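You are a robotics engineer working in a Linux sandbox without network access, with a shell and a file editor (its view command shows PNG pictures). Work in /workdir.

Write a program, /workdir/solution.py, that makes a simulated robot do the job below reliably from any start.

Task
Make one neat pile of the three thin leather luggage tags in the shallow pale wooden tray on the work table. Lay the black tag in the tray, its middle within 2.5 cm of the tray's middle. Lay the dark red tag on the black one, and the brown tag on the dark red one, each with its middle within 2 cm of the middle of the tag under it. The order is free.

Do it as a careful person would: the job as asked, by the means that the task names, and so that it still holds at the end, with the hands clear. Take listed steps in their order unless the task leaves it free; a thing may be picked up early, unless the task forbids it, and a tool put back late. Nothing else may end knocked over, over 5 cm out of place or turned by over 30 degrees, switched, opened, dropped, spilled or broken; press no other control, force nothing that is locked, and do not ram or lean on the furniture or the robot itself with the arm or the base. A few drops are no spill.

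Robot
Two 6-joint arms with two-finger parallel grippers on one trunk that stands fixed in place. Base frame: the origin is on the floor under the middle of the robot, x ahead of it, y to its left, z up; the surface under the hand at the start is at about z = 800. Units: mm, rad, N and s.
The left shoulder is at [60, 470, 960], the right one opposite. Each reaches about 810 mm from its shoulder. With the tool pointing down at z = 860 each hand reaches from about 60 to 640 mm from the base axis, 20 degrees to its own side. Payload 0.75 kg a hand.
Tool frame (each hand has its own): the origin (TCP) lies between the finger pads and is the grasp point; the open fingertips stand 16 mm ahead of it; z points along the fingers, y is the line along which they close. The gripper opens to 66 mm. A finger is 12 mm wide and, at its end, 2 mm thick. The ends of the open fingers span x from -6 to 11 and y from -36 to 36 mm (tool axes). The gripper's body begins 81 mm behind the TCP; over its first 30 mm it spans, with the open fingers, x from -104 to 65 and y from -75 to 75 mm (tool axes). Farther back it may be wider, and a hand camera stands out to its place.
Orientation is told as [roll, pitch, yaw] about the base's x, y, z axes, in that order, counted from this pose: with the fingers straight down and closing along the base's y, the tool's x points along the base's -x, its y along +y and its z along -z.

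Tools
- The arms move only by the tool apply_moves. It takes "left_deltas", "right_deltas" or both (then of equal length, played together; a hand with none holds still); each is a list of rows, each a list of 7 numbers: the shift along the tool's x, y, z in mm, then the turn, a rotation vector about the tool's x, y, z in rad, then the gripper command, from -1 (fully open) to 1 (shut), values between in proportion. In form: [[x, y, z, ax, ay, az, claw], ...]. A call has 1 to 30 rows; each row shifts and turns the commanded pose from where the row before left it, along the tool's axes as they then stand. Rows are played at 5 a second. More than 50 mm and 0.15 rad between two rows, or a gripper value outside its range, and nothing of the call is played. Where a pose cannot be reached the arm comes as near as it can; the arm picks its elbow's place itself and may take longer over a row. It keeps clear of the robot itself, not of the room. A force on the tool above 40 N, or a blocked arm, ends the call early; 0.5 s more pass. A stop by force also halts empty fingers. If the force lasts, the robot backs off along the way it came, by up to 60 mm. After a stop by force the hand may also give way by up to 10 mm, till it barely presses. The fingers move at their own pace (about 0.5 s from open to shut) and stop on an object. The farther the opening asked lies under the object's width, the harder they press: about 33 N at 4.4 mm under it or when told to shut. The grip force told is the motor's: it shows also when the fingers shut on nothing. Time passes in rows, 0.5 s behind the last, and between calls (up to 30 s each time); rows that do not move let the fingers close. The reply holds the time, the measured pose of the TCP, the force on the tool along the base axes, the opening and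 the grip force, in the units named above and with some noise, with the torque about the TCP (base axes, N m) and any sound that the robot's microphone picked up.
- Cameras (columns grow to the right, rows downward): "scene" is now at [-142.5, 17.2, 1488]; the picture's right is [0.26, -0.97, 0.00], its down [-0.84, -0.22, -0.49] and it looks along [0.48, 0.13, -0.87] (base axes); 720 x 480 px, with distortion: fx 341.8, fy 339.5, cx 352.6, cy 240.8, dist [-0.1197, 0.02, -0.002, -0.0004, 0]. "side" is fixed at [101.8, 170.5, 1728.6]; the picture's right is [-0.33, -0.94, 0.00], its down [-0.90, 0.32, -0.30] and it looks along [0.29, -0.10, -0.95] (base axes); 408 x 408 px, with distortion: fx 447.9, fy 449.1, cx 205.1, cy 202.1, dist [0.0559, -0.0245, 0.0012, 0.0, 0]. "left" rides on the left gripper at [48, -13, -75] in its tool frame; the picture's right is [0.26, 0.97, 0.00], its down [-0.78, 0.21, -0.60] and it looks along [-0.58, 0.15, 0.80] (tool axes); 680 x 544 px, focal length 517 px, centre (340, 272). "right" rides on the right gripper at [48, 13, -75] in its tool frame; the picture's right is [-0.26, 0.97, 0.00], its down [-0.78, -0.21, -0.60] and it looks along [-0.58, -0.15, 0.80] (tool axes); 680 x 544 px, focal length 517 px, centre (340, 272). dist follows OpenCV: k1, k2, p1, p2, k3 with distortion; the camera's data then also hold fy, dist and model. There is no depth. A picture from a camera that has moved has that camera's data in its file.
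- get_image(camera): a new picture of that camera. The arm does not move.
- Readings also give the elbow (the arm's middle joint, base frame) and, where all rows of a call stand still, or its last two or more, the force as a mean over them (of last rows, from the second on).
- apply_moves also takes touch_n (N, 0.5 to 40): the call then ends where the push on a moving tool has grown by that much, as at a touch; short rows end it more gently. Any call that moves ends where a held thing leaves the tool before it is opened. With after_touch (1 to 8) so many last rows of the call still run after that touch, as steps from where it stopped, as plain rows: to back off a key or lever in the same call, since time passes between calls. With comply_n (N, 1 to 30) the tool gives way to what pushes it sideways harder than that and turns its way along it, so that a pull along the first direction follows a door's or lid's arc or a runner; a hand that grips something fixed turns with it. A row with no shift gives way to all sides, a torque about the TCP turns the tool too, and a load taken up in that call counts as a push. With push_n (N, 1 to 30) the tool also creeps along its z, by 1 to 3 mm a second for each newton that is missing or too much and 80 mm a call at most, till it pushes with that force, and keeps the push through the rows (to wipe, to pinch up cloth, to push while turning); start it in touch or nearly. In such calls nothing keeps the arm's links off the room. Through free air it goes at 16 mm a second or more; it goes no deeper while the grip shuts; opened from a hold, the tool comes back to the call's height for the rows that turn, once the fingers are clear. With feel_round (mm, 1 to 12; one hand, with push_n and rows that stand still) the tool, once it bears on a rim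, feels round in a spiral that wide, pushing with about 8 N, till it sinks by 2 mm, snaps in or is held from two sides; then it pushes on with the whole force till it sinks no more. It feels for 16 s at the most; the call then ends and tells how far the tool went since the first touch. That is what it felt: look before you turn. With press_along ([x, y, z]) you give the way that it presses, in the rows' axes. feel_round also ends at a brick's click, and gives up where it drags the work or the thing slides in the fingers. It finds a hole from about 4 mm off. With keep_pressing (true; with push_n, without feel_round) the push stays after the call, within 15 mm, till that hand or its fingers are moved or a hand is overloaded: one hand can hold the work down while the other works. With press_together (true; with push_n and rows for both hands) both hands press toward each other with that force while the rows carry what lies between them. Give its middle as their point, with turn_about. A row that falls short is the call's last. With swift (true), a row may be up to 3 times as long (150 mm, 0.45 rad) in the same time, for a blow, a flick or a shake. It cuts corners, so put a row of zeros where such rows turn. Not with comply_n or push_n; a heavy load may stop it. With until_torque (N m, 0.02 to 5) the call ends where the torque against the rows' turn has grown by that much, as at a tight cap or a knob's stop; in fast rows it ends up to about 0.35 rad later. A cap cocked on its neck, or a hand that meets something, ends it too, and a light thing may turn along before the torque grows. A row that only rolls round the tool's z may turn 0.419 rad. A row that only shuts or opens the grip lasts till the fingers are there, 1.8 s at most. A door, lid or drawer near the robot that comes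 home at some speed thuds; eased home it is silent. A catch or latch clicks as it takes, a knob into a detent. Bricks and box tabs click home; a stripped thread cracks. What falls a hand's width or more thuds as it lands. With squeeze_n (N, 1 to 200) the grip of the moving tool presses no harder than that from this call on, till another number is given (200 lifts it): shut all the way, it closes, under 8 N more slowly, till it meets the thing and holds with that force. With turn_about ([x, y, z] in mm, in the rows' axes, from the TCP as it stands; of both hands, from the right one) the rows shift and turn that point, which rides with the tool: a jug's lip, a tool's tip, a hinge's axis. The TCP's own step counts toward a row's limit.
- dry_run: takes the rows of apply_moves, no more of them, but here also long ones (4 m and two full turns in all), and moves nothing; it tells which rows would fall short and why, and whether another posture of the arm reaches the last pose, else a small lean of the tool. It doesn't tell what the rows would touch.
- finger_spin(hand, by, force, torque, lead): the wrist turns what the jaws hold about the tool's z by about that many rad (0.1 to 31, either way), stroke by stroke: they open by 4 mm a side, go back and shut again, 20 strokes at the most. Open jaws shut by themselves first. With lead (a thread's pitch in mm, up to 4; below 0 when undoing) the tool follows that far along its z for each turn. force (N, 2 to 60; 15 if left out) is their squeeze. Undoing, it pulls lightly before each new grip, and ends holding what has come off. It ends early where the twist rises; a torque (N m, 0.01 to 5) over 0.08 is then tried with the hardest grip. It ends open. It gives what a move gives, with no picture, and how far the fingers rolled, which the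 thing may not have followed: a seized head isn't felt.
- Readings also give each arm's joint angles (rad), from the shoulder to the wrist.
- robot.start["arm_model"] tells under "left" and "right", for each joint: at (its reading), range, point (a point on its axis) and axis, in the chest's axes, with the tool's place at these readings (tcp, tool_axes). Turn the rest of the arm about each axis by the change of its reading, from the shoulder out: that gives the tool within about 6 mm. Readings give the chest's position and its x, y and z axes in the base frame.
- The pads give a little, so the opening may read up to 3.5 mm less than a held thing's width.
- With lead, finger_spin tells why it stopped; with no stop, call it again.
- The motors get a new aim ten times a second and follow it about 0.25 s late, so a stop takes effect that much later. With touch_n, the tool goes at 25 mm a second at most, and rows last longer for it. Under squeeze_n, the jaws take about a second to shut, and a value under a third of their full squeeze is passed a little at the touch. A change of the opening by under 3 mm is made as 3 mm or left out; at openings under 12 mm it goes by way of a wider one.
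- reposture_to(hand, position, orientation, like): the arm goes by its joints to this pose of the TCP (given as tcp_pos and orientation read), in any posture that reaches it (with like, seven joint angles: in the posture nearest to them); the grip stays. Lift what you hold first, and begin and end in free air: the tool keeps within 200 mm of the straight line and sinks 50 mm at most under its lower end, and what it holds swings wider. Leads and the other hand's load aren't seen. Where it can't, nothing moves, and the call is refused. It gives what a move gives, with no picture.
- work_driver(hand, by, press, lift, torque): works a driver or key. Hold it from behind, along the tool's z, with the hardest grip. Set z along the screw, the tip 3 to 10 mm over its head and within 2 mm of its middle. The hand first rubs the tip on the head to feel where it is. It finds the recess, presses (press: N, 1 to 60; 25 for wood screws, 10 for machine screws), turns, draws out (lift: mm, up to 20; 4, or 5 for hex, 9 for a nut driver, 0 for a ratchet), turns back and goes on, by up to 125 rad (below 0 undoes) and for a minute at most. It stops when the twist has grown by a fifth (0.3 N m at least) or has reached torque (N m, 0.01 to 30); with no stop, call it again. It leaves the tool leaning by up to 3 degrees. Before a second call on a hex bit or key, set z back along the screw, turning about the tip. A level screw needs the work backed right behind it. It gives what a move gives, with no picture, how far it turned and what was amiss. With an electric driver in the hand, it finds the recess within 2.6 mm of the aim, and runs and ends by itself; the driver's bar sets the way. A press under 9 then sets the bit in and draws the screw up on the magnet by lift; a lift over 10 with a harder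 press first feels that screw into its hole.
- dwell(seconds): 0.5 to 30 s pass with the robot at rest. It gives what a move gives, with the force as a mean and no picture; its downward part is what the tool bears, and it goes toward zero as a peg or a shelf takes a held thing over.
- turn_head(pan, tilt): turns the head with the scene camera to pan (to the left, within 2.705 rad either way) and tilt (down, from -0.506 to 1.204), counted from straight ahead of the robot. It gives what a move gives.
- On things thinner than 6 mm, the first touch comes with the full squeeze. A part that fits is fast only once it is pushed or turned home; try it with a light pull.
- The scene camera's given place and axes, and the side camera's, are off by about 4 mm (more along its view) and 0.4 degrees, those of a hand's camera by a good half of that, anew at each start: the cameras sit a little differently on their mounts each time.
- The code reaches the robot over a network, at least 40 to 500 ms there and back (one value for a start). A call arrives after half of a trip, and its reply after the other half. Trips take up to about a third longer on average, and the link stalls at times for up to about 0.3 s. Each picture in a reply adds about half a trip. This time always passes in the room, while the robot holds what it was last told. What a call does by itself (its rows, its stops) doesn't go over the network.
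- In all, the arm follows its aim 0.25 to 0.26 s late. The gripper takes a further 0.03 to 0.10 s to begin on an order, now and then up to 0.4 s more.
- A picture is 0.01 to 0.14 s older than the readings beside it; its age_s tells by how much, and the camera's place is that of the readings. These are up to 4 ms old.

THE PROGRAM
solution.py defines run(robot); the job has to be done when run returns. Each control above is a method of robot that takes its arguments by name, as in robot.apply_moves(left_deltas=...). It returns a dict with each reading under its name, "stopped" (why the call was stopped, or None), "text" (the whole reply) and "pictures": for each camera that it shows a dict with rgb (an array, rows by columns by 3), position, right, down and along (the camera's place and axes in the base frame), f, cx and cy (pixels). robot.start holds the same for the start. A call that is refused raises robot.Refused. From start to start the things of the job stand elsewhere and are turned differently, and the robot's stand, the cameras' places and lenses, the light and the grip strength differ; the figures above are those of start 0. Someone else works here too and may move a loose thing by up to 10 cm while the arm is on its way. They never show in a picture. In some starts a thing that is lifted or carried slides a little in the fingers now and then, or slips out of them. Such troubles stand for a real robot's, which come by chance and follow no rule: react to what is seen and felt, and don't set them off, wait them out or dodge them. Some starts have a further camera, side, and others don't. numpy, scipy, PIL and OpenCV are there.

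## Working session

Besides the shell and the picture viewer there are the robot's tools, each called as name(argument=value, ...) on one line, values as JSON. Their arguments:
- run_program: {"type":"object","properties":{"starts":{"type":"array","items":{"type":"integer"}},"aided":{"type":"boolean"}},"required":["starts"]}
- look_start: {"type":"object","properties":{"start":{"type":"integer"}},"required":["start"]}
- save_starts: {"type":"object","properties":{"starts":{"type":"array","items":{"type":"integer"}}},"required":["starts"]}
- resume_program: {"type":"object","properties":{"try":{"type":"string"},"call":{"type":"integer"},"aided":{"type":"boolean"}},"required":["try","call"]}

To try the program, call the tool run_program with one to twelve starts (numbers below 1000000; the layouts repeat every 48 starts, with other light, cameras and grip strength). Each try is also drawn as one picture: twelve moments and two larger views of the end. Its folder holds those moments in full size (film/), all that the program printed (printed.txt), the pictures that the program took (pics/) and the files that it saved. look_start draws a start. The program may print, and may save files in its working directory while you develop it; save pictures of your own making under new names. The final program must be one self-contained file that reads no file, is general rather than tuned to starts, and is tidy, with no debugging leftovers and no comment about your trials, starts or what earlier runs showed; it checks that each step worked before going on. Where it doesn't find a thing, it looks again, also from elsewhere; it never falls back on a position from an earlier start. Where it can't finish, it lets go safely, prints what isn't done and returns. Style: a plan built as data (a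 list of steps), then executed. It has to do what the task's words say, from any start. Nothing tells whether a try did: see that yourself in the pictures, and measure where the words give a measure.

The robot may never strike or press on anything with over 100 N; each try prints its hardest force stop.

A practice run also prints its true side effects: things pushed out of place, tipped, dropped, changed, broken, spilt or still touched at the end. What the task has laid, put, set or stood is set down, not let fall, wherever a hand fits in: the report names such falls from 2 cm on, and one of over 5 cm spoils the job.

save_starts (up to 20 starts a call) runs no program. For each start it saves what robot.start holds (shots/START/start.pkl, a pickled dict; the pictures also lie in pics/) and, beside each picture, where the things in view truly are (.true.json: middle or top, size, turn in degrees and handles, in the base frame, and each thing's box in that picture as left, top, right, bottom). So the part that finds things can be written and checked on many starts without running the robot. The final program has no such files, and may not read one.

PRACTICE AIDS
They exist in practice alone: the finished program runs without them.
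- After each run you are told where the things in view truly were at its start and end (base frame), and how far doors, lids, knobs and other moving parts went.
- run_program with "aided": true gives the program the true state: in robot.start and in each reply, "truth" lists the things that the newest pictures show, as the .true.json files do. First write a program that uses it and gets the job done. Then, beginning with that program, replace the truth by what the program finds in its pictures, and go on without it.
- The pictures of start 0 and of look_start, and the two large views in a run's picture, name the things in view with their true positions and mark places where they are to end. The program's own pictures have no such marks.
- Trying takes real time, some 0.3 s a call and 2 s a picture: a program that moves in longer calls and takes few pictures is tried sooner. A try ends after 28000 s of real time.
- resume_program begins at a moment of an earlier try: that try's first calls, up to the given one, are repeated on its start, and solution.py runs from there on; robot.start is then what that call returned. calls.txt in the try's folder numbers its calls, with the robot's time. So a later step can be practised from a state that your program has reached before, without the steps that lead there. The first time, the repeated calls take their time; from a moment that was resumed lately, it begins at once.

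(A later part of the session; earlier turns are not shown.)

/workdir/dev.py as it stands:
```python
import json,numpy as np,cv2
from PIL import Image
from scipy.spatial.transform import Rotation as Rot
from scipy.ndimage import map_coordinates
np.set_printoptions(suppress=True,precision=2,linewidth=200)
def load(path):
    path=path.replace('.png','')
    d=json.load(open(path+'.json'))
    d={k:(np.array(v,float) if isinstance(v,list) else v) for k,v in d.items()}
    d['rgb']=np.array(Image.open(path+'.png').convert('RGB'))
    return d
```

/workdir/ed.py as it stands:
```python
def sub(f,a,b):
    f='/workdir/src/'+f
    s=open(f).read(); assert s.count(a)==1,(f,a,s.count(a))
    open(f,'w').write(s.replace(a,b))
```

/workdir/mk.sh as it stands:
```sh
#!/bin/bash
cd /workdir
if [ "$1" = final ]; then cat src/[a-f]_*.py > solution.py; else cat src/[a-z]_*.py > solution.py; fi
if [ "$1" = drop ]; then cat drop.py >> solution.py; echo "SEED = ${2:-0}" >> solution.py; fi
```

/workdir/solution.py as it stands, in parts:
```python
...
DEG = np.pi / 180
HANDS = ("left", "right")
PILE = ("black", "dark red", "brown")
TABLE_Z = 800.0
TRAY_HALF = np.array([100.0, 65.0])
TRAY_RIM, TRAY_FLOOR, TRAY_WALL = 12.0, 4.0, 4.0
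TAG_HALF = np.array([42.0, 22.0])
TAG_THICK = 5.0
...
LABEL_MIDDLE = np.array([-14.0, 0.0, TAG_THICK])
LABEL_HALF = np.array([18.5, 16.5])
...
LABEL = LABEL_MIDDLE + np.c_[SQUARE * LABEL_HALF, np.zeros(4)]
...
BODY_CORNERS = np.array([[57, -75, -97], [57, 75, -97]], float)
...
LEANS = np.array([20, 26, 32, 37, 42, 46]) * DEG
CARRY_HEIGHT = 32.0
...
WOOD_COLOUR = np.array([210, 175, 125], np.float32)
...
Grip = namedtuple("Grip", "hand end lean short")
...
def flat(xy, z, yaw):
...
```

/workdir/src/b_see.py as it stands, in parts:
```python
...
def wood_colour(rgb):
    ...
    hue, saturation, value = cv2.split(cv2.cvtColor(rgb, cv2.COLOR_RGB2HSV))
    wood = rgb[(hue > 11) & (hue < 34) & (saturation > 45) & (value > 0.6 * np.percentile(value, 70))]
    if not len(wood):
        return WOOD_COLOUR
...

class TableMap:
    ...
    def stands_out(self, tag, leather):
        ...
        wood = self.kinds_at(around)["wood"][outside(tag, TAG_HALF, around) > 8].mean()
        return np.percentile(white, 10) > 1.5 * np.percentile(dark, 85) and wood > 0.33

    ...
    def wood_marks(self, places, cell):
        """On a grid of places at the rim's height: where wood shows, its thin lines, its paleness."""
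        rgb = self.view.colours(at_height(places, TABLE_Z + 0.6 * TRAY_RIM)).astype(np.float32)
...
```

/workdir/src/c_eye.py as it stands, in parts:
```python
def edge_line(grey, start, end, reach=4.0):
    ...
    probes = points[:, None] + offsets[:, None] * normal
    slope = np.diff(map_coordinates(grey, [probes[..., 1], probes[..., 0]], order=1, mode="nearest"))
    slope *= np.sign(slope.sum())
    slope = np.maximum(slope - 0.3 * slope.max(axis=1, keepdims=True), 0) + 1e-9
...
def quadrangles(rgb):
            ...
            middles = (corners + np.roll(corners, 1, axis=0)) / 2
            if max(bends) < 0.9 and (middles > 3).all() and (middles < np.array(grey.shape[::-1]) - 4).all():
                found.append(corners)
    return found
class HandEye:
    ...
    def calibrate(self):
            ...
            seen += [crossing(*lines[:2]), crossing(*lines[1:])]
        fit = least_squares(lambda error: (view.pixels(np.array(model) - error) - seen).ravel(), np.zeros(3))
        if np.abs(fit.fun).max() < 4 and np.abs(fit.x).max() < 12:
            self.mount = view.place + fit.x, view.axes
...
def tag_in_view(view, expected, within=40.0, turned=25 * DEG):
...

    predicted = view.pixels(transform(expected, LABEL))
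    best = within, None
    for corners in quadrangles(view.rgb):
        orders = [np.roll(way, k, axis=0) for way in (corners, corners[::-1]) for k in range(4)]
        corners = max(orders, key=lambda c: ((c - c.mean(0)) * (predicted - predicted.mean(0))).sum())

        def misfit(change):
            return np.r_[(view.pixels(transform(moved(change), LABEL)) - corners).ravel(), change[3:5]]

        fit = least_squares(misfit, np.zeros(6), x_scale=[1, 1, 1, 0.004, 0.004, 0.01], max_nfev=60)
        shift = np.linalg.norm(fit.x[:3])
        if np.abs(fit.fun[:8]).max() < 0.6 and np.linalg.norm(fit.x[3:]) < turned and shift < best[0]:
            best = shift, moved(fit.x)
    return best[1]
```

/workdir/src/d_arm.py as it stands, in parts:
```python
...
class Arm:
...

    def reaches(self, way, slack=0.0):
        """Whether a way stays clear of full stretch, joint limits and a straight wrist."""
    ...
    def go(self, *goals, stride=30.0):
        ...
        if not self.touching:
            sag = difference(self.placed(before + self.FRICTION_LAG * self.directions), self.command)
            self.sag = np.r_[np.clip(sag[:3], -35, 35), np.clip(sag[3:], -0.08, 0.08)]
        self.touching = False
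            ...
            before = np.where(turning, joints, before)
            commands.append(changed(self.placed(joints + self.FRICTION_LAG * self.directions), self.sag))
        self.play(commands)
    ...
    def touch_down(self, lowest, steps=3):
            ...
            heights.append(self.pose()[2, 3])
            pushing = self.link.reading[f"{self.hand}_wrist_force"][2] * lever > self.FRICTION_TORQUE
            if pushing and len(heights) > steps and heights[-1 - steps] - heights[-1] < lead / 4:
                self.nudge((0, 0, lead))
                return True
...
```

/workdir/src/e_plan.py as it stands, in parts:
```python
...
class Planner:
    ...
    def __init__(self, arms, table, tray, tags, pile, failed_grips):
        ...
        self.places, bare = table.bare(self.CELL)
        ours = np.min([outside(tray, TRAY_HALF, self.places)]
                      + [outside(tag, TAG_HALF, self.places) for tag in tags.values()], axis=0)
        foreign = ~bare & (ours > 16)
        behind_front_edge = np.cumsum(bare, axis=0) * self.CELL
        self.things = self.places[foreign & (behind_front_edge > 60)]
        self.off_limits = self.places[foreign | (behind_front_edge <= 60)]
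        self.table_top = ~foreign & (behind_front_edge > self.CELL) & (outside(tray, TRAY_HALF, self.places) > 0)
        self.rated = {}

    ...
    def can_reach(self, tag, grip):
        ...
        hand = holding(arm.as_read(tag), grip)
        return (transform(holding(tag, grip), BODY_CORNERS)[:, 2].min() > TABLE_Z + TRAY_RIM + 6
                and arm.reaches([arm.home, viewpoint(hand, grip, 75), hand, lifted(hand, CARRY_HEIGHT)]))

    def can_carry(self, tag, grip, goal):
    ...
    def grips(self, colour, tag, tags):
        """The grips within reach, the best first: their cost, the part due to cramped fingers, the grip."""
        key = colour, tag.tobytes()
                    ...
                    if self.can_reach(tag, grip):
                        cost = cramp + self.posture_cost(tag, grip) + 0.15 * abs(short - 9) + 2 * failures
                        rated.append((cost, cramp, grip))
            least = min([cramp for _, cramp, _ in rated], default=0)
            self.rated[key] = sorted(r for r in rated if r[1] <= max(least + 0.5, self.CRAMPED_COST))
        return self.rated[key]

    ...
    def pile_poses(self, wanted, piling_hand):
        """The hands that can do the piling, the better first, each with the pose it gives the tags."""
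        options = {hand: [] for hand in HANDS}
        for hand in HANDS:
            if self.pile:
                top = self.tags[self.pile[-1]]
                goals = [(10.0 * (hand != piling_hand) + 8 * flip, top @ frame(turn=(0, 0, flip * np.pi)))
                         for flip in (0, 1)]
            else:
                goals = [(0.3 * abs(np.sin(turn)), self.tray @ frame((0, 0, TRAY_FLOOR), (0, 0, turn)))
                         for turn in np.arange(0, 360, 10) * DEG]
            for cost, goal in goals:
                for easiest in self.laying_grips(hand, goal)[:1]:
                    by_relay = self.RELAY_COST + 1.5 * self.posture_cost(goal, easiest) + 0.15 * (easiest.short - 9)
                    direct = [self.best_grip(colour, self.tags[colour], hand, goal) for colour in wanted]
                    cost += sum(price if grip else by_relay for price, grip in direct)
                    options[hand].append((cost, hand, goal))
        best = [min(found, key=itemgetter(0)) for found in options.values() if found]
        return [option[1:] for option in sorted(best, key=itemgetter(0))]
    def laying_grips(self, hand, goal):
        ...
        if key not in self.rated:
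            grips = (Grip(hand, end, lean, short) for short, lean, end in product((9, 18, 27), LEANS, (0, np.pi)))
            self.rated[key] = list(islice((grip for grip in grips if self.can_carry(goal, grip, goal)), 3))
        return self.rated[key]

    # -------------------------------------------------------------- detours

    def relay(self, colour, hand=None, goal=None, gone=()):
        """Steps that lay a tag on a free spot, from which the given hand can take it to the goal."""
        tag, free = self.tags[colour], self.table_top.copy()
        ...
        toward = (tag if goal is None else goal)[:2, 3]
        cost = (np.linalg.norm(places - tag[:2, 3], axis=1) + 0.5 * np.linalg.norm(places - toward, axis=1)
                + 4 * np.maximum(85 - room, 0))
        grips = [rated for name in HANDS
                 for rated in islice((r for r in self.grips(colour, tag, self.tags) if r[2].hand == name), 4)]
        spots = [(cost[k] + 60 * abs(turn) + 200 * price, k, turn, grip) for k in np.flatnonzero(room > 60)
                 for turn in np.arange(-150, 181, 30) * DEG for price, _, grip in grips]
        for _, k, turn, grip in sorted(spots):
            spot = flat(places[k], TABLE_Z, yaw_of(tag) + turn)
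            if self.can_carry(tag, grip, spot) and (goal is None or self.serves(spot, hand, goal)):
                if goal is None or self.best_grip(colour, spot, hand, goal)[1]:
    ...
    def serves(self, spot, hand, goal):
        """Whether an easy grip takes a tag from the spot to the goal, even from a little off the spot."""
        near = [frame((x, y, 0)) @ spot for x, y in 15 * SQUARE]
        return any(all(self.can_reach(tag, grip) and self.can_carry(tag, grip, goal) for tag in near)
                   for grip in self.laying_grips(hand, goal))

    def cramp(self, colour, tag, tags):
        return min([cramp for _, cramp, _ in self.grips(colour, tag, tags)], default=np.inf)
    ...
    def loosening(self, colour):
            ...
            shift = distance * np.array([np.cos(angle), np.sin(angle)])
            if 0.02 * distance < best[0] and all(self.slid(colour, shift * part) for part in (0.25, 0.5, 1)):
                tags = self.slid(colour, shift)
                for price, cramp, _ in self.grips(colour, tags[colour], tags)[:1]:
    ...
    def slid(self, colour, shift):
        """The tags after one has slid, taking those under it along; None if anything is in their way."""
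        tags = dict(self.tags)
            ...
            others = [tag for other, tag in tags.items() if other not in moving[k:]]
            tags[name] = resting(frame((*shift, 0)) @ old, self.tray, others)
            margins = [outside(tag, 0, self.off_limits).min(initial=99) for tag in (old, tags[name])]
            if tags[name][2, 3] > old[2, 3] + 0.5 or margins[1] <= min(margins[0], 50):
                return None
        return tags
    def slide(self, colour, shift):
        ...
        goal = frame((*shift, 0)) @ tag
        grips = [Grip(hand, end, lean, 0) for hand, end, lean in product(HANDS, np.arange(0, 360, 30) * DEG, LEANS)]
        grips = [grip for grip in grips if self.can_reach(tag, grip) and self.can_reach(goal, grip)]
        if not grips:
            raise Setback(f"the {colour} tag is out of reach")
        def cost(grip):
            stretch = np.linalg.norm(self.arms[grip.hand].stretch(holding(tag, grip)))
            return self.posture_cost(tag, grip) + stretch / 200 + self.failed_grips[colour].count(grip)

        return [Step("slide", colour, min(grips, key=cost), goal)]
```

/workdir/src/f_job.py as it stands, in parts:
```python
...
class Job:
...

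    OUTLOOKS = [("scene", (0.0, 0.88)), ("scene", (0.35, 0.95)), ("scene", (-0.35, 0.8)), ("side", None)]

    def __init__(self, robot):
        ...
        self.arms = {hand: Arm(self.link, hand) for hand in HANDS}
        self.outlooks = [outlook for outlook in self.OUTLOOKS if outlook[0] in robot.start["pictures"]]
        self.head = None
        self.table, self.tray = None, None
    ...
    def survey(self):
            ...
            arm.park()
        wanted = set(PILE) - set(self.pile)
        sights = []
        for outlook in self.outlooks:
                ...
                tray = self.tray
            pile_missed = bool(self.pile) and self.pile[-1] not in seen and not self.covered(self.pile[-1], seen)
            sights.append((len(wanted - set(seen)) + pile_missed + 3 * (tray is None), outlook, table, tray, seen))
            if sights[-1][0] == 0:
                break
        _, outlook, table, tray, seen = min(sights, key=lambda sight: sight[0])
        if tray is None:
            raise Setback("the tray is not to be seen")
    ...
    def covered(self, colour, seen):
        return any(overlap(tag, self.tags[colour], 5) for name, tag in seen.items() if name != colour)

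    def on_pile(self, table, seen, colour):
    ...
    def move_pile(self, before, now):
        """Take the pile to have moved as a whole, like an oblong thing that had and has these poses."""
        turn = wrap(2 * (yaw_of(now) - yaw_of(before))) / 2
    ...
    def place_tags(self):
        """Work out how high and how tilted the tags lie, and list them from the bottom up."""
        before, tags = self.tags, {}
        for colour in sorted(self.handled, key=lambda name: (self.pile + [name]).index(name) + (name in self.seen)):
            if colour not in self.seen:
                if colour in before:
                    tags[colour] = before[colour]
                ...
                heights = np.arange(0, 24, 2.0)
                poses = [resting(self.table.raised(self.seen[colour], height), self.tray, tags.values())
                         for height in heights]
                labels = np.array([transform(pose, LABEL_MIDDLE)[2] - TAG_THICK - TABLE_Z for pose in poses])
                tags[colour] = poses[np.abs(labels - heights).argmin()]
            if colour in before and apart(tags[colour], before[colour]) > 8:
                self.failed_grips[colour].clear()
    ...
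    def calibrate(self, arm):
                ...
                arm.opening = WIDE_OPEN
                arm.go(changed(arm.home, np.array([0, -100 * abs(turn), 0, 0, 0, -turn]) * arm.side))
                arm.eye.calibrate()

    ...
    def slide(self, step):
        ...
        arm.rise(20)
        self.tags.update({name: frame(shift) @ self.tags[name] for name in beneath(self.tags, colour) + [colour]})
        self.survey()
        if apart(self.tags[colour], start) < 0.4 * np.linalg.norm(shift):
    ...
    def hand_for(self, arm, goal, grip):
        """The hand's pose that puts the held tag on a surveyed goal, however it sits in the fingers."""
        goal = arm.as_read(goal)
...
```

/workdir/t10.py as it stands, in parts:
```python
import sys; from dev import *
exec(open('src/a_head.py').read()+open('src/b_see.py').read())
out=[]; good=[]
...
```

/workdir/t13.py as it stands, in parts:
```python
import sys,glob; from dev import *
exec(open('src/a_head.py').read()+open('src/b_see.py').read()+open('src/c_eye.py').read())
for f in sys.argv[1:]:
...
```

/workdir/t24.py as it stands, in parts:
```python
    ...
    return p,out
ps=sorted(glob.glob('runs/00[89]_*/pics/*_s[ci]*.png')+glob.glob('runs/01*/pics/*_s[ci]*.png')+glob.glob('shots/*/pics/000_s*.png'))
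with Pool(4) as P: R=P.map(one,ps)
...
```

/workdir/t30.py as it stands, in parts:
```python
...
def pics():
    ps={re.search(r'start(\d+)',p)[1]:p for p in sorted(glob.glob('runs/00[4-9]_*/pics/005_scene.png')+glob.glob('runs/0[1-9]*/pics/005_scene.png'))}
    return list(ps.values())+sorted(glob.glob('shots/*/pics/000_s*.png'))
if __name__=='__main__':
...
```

View /workdir/pics/v.png

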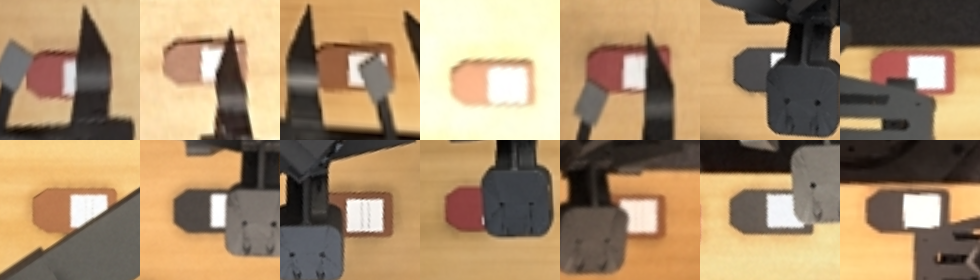

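```bash
cd /workdir && cat > t33.py <<'E'
import sys,pickle
from dev import load
from solution import *
self=TableMap(View(load(sys.argv[1])))
spots = grid(np.arange(-41, 42, 2), np.arange(-21, 22, 2)).reshape(-1, 2)
leather = ((np.abs(spots - LABEL_MIDDLE[:2]) > LABEL_HALF + 2).any(axis=1) & (spots[:, 0] + 1.4 * np.abs(spots[:, 1]) < 58))
spots = at_height(spots[leather], TAG_THICK / 2)
nose = (np.abs(spots[:, :2] - (21, 0)) < (13, 16)).all(axis=1)
print(WOOD_COLOUR/self.balance)
for place in self.label_places():
    poses = [flat(place, TABLE_Z + TAG_THICK, yaw) @ frame(-LABEL_MIDDLE) for yaw in np.arange(0, 360, 1.5) * DEG]
    kinds = self.kinds_at(np.array([transform(pose, spots) for pose in poses]))
    fits = np.array([kinds[colour].mean(axis=1) for colour in PILE])
    turn = (fits[fits.max(axis=1).argmax()] + fits.sum(axis=0)).argmax(); tag=poses[turn]
    c=np.median(self.view.colours(transform(tag,spots[nose])[None])[0],0)
    label = LABEL_MIDDLE + at_height(grid(np.arange(-14, 15, 2), np.arange(-12, 13, 2)), 0)
    white, dark = (self.view.colours(transform(tag, x)).min(axis=-1) for x in (label, spots[None]))
    print(place,turn*1.5,{k:round(float(v[turn,nose].mean()),2) for k,v in kinds.items()},fits[:,turn].sum().round(2),c,((c*self.balance)@[[1,0,0],[-1,-1,1],[0,1,0]]).round(),np.percentile(white,10),np.percentile(dark,85),self.stands_out(tag,spots))
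E
python t33.py shots/160/pics/000_scene.png; python - <<'E'
import pickle,numpy as np
R=pickle.load(open('/workdir/pics/col2.pkl','rb'))
d={}
for r in R:
    if 'shots' in r[0]: d[r[0].replace('/pics/000','').replace('shots/','').replace('.png','')]=r[7].round()
s=sorted(d.items(),key=lambda x:x[1][0]); print([(k,int(v[0])) for k,v in s[:5]+s[-14:]],len(s))
E
python mont.py 2 600 shots/160/pics/000_scene.png shots/160/pics/000_left.png
```

```text
[296.1 248.  181.5]
[ 308.2 -178.5] 270.0 {'black': 0.0, 'dark red': 0.94, 'brown': 0.05, 'label': 0.0, 'wood': 0.01} 0.97 [239. 122. 114.] [83. -8. 86.] 253.0 130.55 True
[283.2 -28.5] 270.0 {'black': 0.82, 'dark red': 0.01, 'brown': 0.14, 'label': 0.01, 'wood': 0.04} 0.85 [143. 133. 125.] [ 8. -8. 94.] 254.0 145.0 True
[431. 228.] 270.0 {'black': 0.0, 'dark red': 0.0, 'brown': 0.9, 'label': 0.0, 'wood': 0.1} 0.69 [253. 186. 144.] [ 48. -32. 131.] 251.0 168.0 False
[('154_scene', 164), ('1_scene', 167), ('150_scene', 168), ('19_side', 171), ('110_scene', 173), ('106_scene', 268), ('112_scene', 268), ('108_side', 270), ('16_scene', 271), ('109_scene', 272), ('96_side', 272), ('114_scene', 274), ('159_scene', 276), ('6_scene', 277), ('108_scene', 280), ('149_scene', 284), ('99_scene', 295), ('160_scene', 296), ('102_scene', 301)] 120
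```

View /workdir/pics/v.png

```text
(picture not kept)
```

```bash
cd /workdir && cat > t34.py <<'E'
import glob,sys,re,pickle
from dev import load
from solution import *
from multiprocessing import Pool
def one(p):
    cv2.setNumThreads(1)
    self=TableMap(View(load(p)))
    spots = grid(np.arange(-41, 42, 2), np.arange(-21, 22, 2)).reshape(-1, 2)
    leather = ((np.abs(spots - LABEL_MIDDLE[:2]) > LABEL_HALF + 2).any(axis=1) & (spots[:, 0] + 1.4 * np.abs(spots[:, 1]) < 58))
    spots = at_height(spots[leather], TAG_THICK / 2)
    nose = (np.abs(spots[:, :2] - (21, 0)) < (13, 16)).all(axis=1)
    out=[]
    for place in self.label_places():
        poses = [flat(place, TABLE_Z + TAG_THICK, yaw) @ frame(-LABEL_MIDDLE) for yaw in np.arange(0, 360, 1.5) * DEG]
        kinds = self.kinds_at(np.array([transform(pose, spots) for pose in poses]))
        fits = np.array([kinds[colour].mean(axis=1) for colour in PILE])
        turn = (fits[fits.max(axis=1).argmax()] + fits.sum(axis=0)).argmax(); tag=poses[turn]
        fit, colour = max((kinds[colour][turn, nose].mean(), colour) for colour in PILE)
        fit *= fits[:, turn].sum()
        label = LABEL_MIDDLE + at_height(grid(np.arange(-14, 15, 2), np.arange(-12, 13, 2)), 0)
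        white, dark = (self.view.colours(transform(tag, x)).min(axis=-1) for x in (label, spots[None]))
        around = transform(tag, at_height(grid(np.arange(-63, 64, 3), np.arange(-42, 43, 3)), 0))
        wood = self.kinds_at(around)["wood"][outside(tag, TAG_HALF, around) > 8].mean()
        if fit>0.4: out.append((round(np.percentile(white,10)/np.percentile(dark,85),2),round(float(wood),2),round(float(fit),2),colour,p.replace('/pics','').replace('runs/',''),place.round().tolist()))
    return out
ps=sorted(glob.glob('runs/00[89]_*/pics/*_s[ci]*.png')+glob.glob('runs/01*/pics/*_s[ci]*.png')+glob.glob('shots/*/pics/000_s*.png'))
with Pool(4) as P: R=sum(P.map(one,ps),[])
for r in sorted(R):
    if 0.95<r[0]<1.75 and r[1]>0.2: print(*r)
E
timeout 550 python t34.py | cut -c1-120 | head -50
```

```text
0.97 0.4 0.79 brown 011_start62/387_scene.png [794.0, -109.0]
1.02 0.37 0.76 black 009_start13/079_scene.png [664.0, -19.0]
1.03 0.56 0.46 black 008_start3/000_scene.png [621.0, 284.0]
1.03 0.56 0.46 black shots/3/000_scene.png [621.0, 284.0]
1.06 0.33 0.74 black shots/96/000_scene.png [313.0, -536.0]
1.08 0.71 0.74 black 009_start6/000_side.png [367.0, -144.0]
1.08 0.71 0.74 black shots/6/000_side.png [367.0, -144.0]
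1.33 0.6 0.41 black 011_start48/000_side.png [459.0, 344.0]
1.34 0.59 0.82 black 010_start4/113_scene.png [582.0, 112.0]
1.36 0.47 0.68 black 008_start8/000_scene.png [667.0, 185.0]
1.36 0.47 0.68 black shots/8/000_scene.png [667.0, 185.0]
1.38 0.23 0.9 black 011_start62/387_scene.png [574.0, -124.0]
1.42 0.8 0.7 black 012_start50/040_scene.png [561.0, 41.0]
1.42 0.82 0.69 black 012_start50/038_scene.png [569.0, 40.0]
1.43 0.8 0.69 black 012_start50/036_scene.png [565.0, 40.0]
1.49 0.94 0.62 brown shots/160/000_scene.png [431.0, 228.0]
1.54 0.26 0.76 black 010_start12/000_scene.png [697.0, 516.0]
1.54 0.26 0.76 black shots/12/000_scene.png [697.0, 516.0]
1.56 0.87 0.77 brown 012_start61/643_scene.png [647.0, -12.0]
1.57 0.87 0.76 brown 012_start61/642_scene.png [647.0, -12.0]
1.59 0.51 0.53 brown 010_start12/190_scene.png [608.0, 177.0]
1.59 0.72 0.88 brown 009_start6/136_scene.png [582.0, -3.0]
1.59 0.87 0.76 brown 012_start61/426_scene.png [644.0, -14.0]
1.59 0.89 0.75 brown 012_start61/498_scene.png [644.0, -9.0]
1.59 0.89 0.76 brown 012_start61/497_scene.png [644.0, -9.0]
1.6 0.87 0.75 brown 012_start61/425_scene.png [644.0, -14.0]
1.6 0.97 0.77 brown 011_start62/177_scene.png [392.0, 77.0]
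1.61 0.38 0.45 black 012_start61/409_scene.png [663.0, -12.0]
1.61 0.76 0.85 dark red 009_start6/095_scene.png [581.0, -5.0]
1.62 0.71 0.87 brown 009_start6/137_scene.png [582.0, -3.0]
1.62 0.83 0.85 brown 010_start16/192_scene.png [602.0, -23.0]
1.62 0.9 0.76 brown 012_start61/571_scene.png [637.0, -15.0]
1.63 0.49 0.8 black 009_start13/034_scene.png [665.0, -17.0]
1.63 0.91 0.75 brown 012_start61/570_scene.png [637.0, -14.0]
1.65 0.83 0.84 brown 010_start16/191_scene.png [602.0, -23.0]
1.66 0.35 0.67 black shots/106/000_scene.png [558.0, 123.0]
1.66 0.92 0.8 brown 011_start62/408_scene.png [573.0, -116.0]
1.66 0.95 0.69 dark red 012_start61/233_scene.png [641.0, -12.0]
1.66 0.98 0.79 brown 011_start62/053_scene.png [362.0, 162.0]
1.66 0.98 0.79 brown 011_start62/081_scene.png [362.0, 162.0]
1.66 0.98 0.79 brown 011_start62/124_scene.png [362.0, 162.0]
1.66 0.98 0.81 brown 011_start62/033_scene.png [362.0, 162.0]
1.66 0.98 0.81 brown 011_start62/105_scene.png [362.0, 162.0]
1.67 0.76 0.65 dark red 012_start61/260_scene.png [641.0, -13.0]
1.67 0.97 0.77 brown 011_start62/137_scene.png [440.0, 209.0]
1.67 0.98 0.78 brown 011_start62/005_scene.png [362.0, 162.0]
1.68 0.94 0.8 brown 011_start62/315_scene.png [495.0, 6.0]
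1.68 0.95 0.67 dark red 012_start61/192_scene.png [641.0, -12.0]
1.68 0.95 0.81 brown 011_start62/224_scene.png [480.0, 9.0]
1.69 0.92 0.8 brown 011_start62/409_scene.png [573.0, -116.0]
```

```bash
cd /workdir && python - <<'E'
from ed import sub
sub('b_see.py','> 1.5 * np.percentile(dark, 85)','> 1.3 * np.percentile(dark, 85)')
sub('b_see.py','''    wood = rgb[(hue > 11) & (hue < 34) & (saturation > 45) & (value > 0.6 * np.percentile(value, 70))]
''','''    lit = value > 0.6 * np.percentile(value, 70)
    wood = rgb[(hue > 11) & (hue < 34) & (saturation > 45) & lit]
''')
sub('b_see.py','''"""On a grid of places at the rim's height: where wood shows, its thin lines, its paleness."""''','''"""On a grid at the rim's height: where wood shows, its thin lines and its paleness."""''')
sub('c_eye.py','''    slope = np.diff(map_coordinates(grey, [probes[..., 1], probes[..., 0]], order=1, mode="nearest"))
''','''    slope = np.diff(map_coordinates(grey, probes.T[::-1], order=1, mode="nearest").T)
''')
sub('c_eye.py','''            if max(bends) < 0.9 and (middles > 3).all() and (middles < np.array(grey.shape[::-1]) - 4).all():
''','''            inside = (middles > 3).all() and (middles + 4 < grey.shape[::-1]).all()
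            if max(bends) < 0.9 and inside:
''')
sub('c_eye.py','''        fit = least_squares(lambda error: (view.pixels(np.array(model) - error) - seen).ravel(), np.zeros(3))
''','''        fit = least_squares(lambda error: (view.pixels(model - error) - seen).ravel(), np.zeros(3))
''')
sub('c_eye.py','''    predicted = view.pixels(transform(expected, LABEL))
    best = within, None
''','''    def misfit(change, corners):
        return np.r_[(view.pixels(transform(moved(change), LABEL)) - corners).ravel(), change[3:5]]

    shape = view.pixels(transform(expected, LABEL))
    shape -= shape.mean(axis=0)
    best = within, None
''')
sub('c_eye.py','''        corners = max(orders, key=lambda c: ((c - c.mean(0)) * (predicted - predicted.mean(0))).sum())

        def misfit(change):
            return np.r_[(view.pixels(transform(moved(change), LABEL)) - corners).ravel(), change[3:5]]

        fit = least_squares(misfit, np.zeros(6), x_scale=[1, 1, 1, 0.004, 0.004, 0.01], max_nfev=60)
        shift = np.linalg.norm(fit.x[:3])
        if np.abs(fit.fun[:8]).max() < 0.6 and np.linalg.norm(fit.x[3:]) < turned and shift < best[0]:
''','''        ordered = max(orders, key=lambda order: (order * shape).sum())
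        fit = least_squares(misfit, np.zeros(6), args=(ordered,), max_nfev=60,
                            x_scale=[1, 1, 1, 0.004, 0.004, 0.01])
        shift, turn = np.linalg.norm(fit.x.reshape(2, 3), axis=1)
        if np.abs(fit.fun[:8]).max() < 0.6 and turn < turned and shift < best[0]:
''')
sub('d_arm.py','''            sag = difference(self.placed(before + self.FRICTION_LAG * self.directions), self.command)
''','''            sag = difference(self.leading(before), self.command)
''')
sub('d_arm.py','''changed(self.placed(joints + self.FRICTION_LAG * self.directions), self.sag)''','''changed(self.leading(joints), self.sag)''')
sub('d_arm.py','''    def reaches(self, way, slack=0.0):''','''    def leading(self, joints):
        """The pose that lies ahead of these joint angles by as much as friction holds them back."""
        return self.placed(joints + self.FRICTION_LAG * self.directions)

    def reaches(self, way, slack=0.0):''')
sub('d_arm.py','''            pushing = self.link.reading[f"{self.hand}_wrist_force"][2] * lever > self.FRICTION_TORQUE
            if pushing and len(heights) > steps and heights[-1 - steps] - heights[-1] < lead / 4:
''','''            torque = self.link.reading[f"{self.hand}_wrist_force"][2] * lever
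            stands = len(heights) > steps and heights[-1 - steps] - heights[-1] < lead / 4
            if stands and torque > self.FRICTION_TORQUE:
''')
f='e_plan.py'
sub(f,'''        behind_front_edge = np.cumsum(bare, axis=0) * self.CELL
        self.things = self.places[foreign & (behind_front_edge > 60)]
        self.off_limits = self.places[foreign | (behind_front_edge <= 60)]
        self.table_top = ~foreign & (behind_front_edge > self.CELL) & (outside(tray, TRAY_HALF, self.places) > 0)
''','''        from_edge = np.cumsum(bare, axis=0) * self.CELL
        self.things = self.places[foreign & (from_edge > 60)]
        self.off_limits = self.places[foreign | (from_edge <= 60)]
        self.table_top = ~foreign & (from_edge > self.CELL) & (from_tray > 0)
''')
sub(f,'''        ours = np.min([outside(tray, TRAY_HALF, self.places)]
                      + [outside(tag, TAG_HALF, self.places) for tag in tags.values()], axis=0)
        foreign = ~bare & (ours > 16)
''','''        from_tray = outside(tray, TRAY_HALF, self.places)
        from_tags = [outside(tag, TAG_HALF, self.places) for tag in tags.values()]
        foreign = ~bare & (np.min([from_tray] + from_tags, axis=0) > 16)
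''')
sub(f,'''        return (transform(holding(tag, grip), BODY_CORNERS)[:, 2].min() > TABLE_Z + TRAY_RIM + 6
                and arm.reaches([arm.home, viewpoint(hand, grip, 75), hand, lifted(hand, CARRY_HEIGHT)]))
''','''        way = [arm.home, viewpoint(hand, grip, 75), hand, lifted(hand, CARRY_HEIGHT)]
        body = transform(holding(tag, grip), BODY_CORNERS)
        return body[:, 2].min() > TABLE_Z + TRAY_RIM + 6 and arm.reaches(way)
''')
sub(f,'''"""The grips within reach, the best first: their cost, the part due to cramped fingers, the grip."""''','''"""The grips within reach, the best first, each after its cost and how cramped it is."""''')
sub(f,'''                        cost = cramp + self.posture_cost(tag, grip) + 0.15 * abs(short - 9) + 2 * failures
                        rated.append((cost, cramp, grip))
            least = min([cramp for _, cramp, _ in rated], default=0)
            self.rated[key] = sorted(r for r in rated if r[1] <= max(least + 0.5, self.CRAMPED_COST))
''','''                        cost = self.posture_cost(tag, grip) + 0.15 * abs(short - 9) + 2 * failures
                        rated.append((cost + cramp, cramp, grip))
            least = min([cramp for _, cramp, _ in rated], default=0)
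            limit = max(least + 0.5, self.CRAMPED_COST)
            self.rated[key] = sorted(entry for entry in rated if entry[1] <= limit)
''')
sub(f,'''        """The hands that can do the piling, the better first, each with the pose it gives the tags."""
        options = {hand: [] for hand in HANDS}
        for hand in HANDS:
            if self.pile:
                top = self.tags[self.pile[-1]]
                goals = [(10.0 * (hand != piling_hand) + 8 * flip, top @ frame(turn=(0, 0, flip * np.pi)))
                         for flip in (0, 1)]
            else:
                goals = [(0.3 * abs(np.sin(turn)), self.tray @ frame((0, 0, TRAY_FLOOR), (0, 0, turn)))
                         for turn in np.arange(0, 360, 10) * DEG]
            for cost, goal in goals:
                for easiest in self.laying_grips(hand, goal)[:1]:
                    by_relay = self.RELAY_COST + 1.5 * self.posture_cost(goal, easiest) + 0.15 * (easiest.short - 9)
                    direct = [self.best_grip(colour, self.tags[colour], hand, goal) for colour in wanted]
                    cost += sum(price if grip else by_relay for price, grip in direct)
                    options[hand].append((cost, hand, goal))
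''','''        """The hands that can do the piling, the better first, each with its pose for the pile."""
        if self.pile:
            top = self.tags[self.pile[-1]]
            goals = [(0, top), (8, top @ frame(turn=(0, 0, np.pi)))]
        else:
            goals = [(0.3 * abs(np.sin(turn)), self.tray @ frame((0, 0, TRAY_FLOOR), (0, 0, turn)))
                     for turn in np.arange(0, 360, 10) * DEG]
        options = {hand: [] for hand in HANDS}
        for hand, (cost, goal) in product(HANDS, goals):
            if self.pile and hand != piling_hand:
                cost += 10
            for easiest in self.laying_grips(hand, goal)[:1]:
                by_relay = (self.RELAY_COST + 1.5 * self.posture_cost(goal, easiest)
                            + 0.15 * (easiest.short - 9))
                direct = [self.best_grip(name, self.tags[name], hand, goal) for name in wanted]
                cost += sum(price if grip else by_relay for price, grip in direct)
                options[hand].append((cost, hand, goal))
''')
sub(f,'''            grips = (Grip(hand, end, lean, short) for short, lean, end in product((9, 18, 27), LEANS, (0, np.pi)))
            self.rated[key] = list(islice((grip for grip in grips if self.can_carry(goal, grip, goal)), 3))
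''','''            grips = (Grip(hand, end, lean, short)
                     for short, lean, end in product((9, 18, 27), LEANS, (0, np.pi)))
            feasible = (grip for grip in grips if self.can_carry(goal, grip, goal))
            self.rated[key] = list(islice(feasible, 3))
''')
sub(f,'''"""Steps that lay a tag on a free spot, from which the given hand can take it to the goal."""''','''"""Steps that lay a tag on a free spot, from which the hand can take it to the goal."""''')
sub(f,'''        cost = (np.linalg.norm(places - tag[:2, 3], axis=1) + 0.5 * np.linalg.norm(places - toward, axis=1)
                + 4 * np.maximum(85 - room, 0))
        grips = [rated for name in HANDS
                 for rated in islice((r for r in self.grips(colour, tag, self.tags) if r[2].hand == name), 4)]
        spots = [(cost[k] + 60 * abs(turn) + 200 * price, k, turn, grip) for k in np.flatnonzero(room > 60)
                 for turn in np.arange(-150, 181, 30) * DEG for price, _, grip in grips]
''','''        cost = (np.linalg.norm(places - tag[:2, 3], axis=1)
                + 0.5 * np.linalg.norm(places - toward, axis=1) + 4 * np.maximum(85 - room, 0))
        rated, grips = self.grips(colour, tag, self.tags), []
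        for name in HANDS:
            grips += [(price, grip) for price, _, grip in rated if grip.hand == name][:4]
        turns = np.arange(-150, 181, 30) * DEG
        spots = [(cost[k] + 60 * abs(turn) + 200 * price, k, turn, grip)
                 for k, turn, (price, grip) in product(np.flatnonzero(room > 60), turns, grips)]
''')
sub(f,'''"""Whether an easy grip takes a tag from the spot to the goal, even from a little off the spot."""''','''"""Whether an easy grip takes a tag to the goal, even from a little off the spot."""''')
sub(f,'''        return any(all(self.can_reach(tag, grip) and self.can_carry(tag, grip, goal) for tag in near)
                   for grip in self.laying_grips(hand, goal))
''','''        return any(all(self.can_reach(tag, grip) and self.can_carry(tag, grip, goal)
                       for tag in near)
                   for grip in self.laying_grips(hand, goal))
''')
sub(f,'''            if 0.02 * distance < best[0] and all(self.slid(colour, shift * part) for part in (0.25, 0.5, 1)):
''','''            stages = (self.slid(colour, shift * part) for part in (0.25, 0.5, 1))
            if 0.02 * distance < best[0] and all(stages):
''')
sub(f,'''"""The tags after one has slid, taking those under it along; None if anything is in their way."""''','''"""The tags after one has slid, taking those under it along; None if they are blocked."""''')
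sub(f,'''            margins = [outside(tag, 0, self.off_limits).min(initial=99) for tag in (old, tags[name])]
            if tags[name][2, 3] > old[2, 3] + 0.5 or margins[1] <= min(margins[0], 50):
''','''            margins = [outside(tag, 0, self.off_limits).min(initial=99) for tag in (old, new)]
            if new[2, 3] > old[2, 3] + 0.5 or margins[1] <= min(margins[0], 50):
''')
sub(f,'''            tags[name] = resting(frame''','''            tags[name] = new = resting(frame''')
sub(f,'''        grips = [Grip(hand, end, lean, 0) for hand, end, lean in product(HANDS, np.arange(0, 360, 30) * DEG, LEANS)]
''','''        grips = [Grip(hand, end, lean, 0)
                 for hand, end, lean in product(HANDS, np.arange(0, 360, 30) * DEG, LEANS)]
''')
sub(f,'''            return self.posture_cost(tag, grip) + stretch / 200 + self.failed_grips[colour].count(grip)
''','''            failures = self.failed_grips[colour].count(grip)
            return self.posture_cost(tag, grip) + stretch / 200 + failures
''')
f='f_job.py'
sub(f,'''("scene", (-0.35, 0.8)), ("side", None)]''','''("scene", (-0.35, 0.8)),
                ("side", None)]''')
sub(f,'''        self.outlooks = [outlook for outlook in self.OUTLOOKS if outlook[0] in robot.start["pictures"]]
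''','''        self.outlooks = [(camera, head) for camera, head in self.OUTLOOKS
                         if camera in robot.start["pictures"]]
''')
sub(f,'''            pile_missed = bool(self.pile) and self.pile[-1] not in seen and not self.covered(self.pile[-1], seen)
            sights.append((len(wanted - set(seen)) + pile_missed + 3 * (tray is None), outlook, table, tray, seen))
            if sights[-1][0] == 0:
                break
        _, outlook, table, tray, seen = min(sights, key=lambda sight: sight[0])
''','''            top = {colour for colour in self.pile[-1:] if not self.covered(colour, seen)}
            lacking = len((loose | top) - set(seen)) + 3 * (tray is None)
            sights.append((lacking, outlook, table, tray, seen))
            if not lacking:
                break
        _, outlook, table, tray, seen = min(sights, key=itemgetter(0))
''')
sub(f,'''        wanted = set(PILE) - set(self.pile)
''','''        loose = set(PILE) - set(self.pile)
''')
sub(f,'''        return any(overlap(tag, self.tags[colour], 5) for name, tag in seen.items() if name != colour)
''','''        return any(overlap(seen[name], self.tags[colour], 5) for name in seen if name != colour)
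''')
sub(f,'''"""Take the pile to have moved as a whole, like an oblong thing that had and has these poses."""''','''"""Take the whole pile to have moved like an oblong thing that had and has these poses."""''')
sub(f,'''        before, tags = self.tags, {}
        for colour in sorted(self.handled, key=lambda name: (self.pile + [name]).index(name) + (name in self.seen)):
''','''        before, tags = self.tags, {}
        loose = [colour for colour in self.handled if colour not in self.pile]
        for colour in self.pile + sorted(loose, key=self.seen.__contains__):
''')
sub(f,'''                poses = [resting(self.table.raised(self.seen[colour], height), self.tray, tags.values())
                         for height in heights]
                labels = np.array([transform(pose, LABEL_MIDDLE)[2] - TAG_THICK - TABLE_Z for pose in poses])
                tags[colour] = poses[np.abs(labels - heights).argmin()]
''','''                poses = [self.table.raised(self.seen[colour], height) for height in heights]
                poses = [resting(pose, self.tray, tags.values()) for pose in poses]
                labels = [transform(pose, LABEL_MIDDLE)[2] - TAG_THICK - TABLE_Z for pose in poses]
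                tags[colour] = poses[np.abs(heights - labels).argmin()]
''')
sub(f,'''                arm.go(changed(arm.home, np.array([0, -100 * abs(turn), 0, 0, 0, -turn]) * arm.side))
''','''                arm.go(changed(arm.home, -arm.side * np.r_[0, 100 * abs(turn), 0, 0, 0, turn]))
''')
sub(f,'''        self.tags.update({name: frame(shift) @ self.tags[name] for name in beneath(self.tags, colour) + [colour]})
''','''        for name in beneath(self.tags, colour) + [colour]:
            self.tags[name] = frame(shift) @ self.tags[name]
''')
sub(f,'''"""The hand's pose that puts the held tag on a surveyed goal, however it sits in the fingers."""''','''"""The hand's pose that puts the tag on a surveyed goal, however it sits in the grip."""''')
E
cat > lint.py <<'E'
import ast,re
s=open('/workdir/solution.py').read(); t=ast.parse(s)
names=set()
for n in ast.walk(t):
    if isinstance(n,(ast.FunctionDef,ast.ClassDef)): names.add(n.name)
    if isinstance(n,ast.alias): names.add(n.asname or n.name)
    if isinstance(n,ast.Name) and isinstance(n.ctx,ast.Store): names.add(n.id)
    if isinstance(n,ast.Attribute) and isinstance(n.ctx,ast.Store): names.add(n.attr)
print('unused',[n for n in names if len(re.findall(r'\b'+n+r'\b',s))<2])
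import builtins
args={a.arg for n in ast.walk(t) if isinstance(n,ast.arguments) for a in n.args+n.kwonlyargs+[x for x in (n.vararg,n.kwarg) if x]}|{n.name for n in ast.walk(t) if isinstance(n,ast.ExceptHandler)}
print('undefined',{n.id for n in ast.walk(t) if isinstance(n,ast.Name) and n.id not in names|args|set(dir(builtins))})
print('long',[i+1 for i,l in enumerate(s.splitlines()) if len(l)>100],'lines',s.count('\n'),'4blank','\n\n\n\n' in s)
E
./mk.sh final; python lint.py; ./mk.sh; timeout 400 python t7.py 2>&1 | tail -5 | cut -c1-200
```

```text
unused ['run']
undefined set()
long [] lines 1318 4blank False
15 on pile black right end3 lean37 [616. -63. 804.] ypr[-164 | on pile dark red right end3 lean37 [616. -63. 804.] ypr[-164 | aside brown left end0 lean20 [442. 64. 800.] ypr[-90 | on pile brown right
16 on pile black right end3 lean32 [572. -24. 804.] ypr[-146 | on pile dark red right end3 lean32 [572. -24. 804.] ypr[-146 | aside brown left end0 lean20 [418. 88. 800.] ypr[-90 | on pile brown right
17 on pile black left end0 lean26 [523. 92. 804.] ypr[ | aside dark red right end0 lean20 [ 418. -104. 800.] ypr[-60 | on pile dark red left end0 lean32 [523. 92. 804.] ypr[ | on pile brown left end0 
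18 on pile black right end3 lean26 [577. -58. 804.] ypr[-140 | on pile dark red right end3 lean26 [577. -58. 804.] ypr[-140 | on pile brown right end3 lean26 [577. -58. 804.] ypr[-140 0.5
19 on pile black right end3 lean20 [474. -94. 804.] ypr[175 | on pile dark red right end3 lean20 [474. -94. 804.] ypr[175 | on pile brown right end3 lean37 [474. -94. 804.] ypr[175 0.6
```

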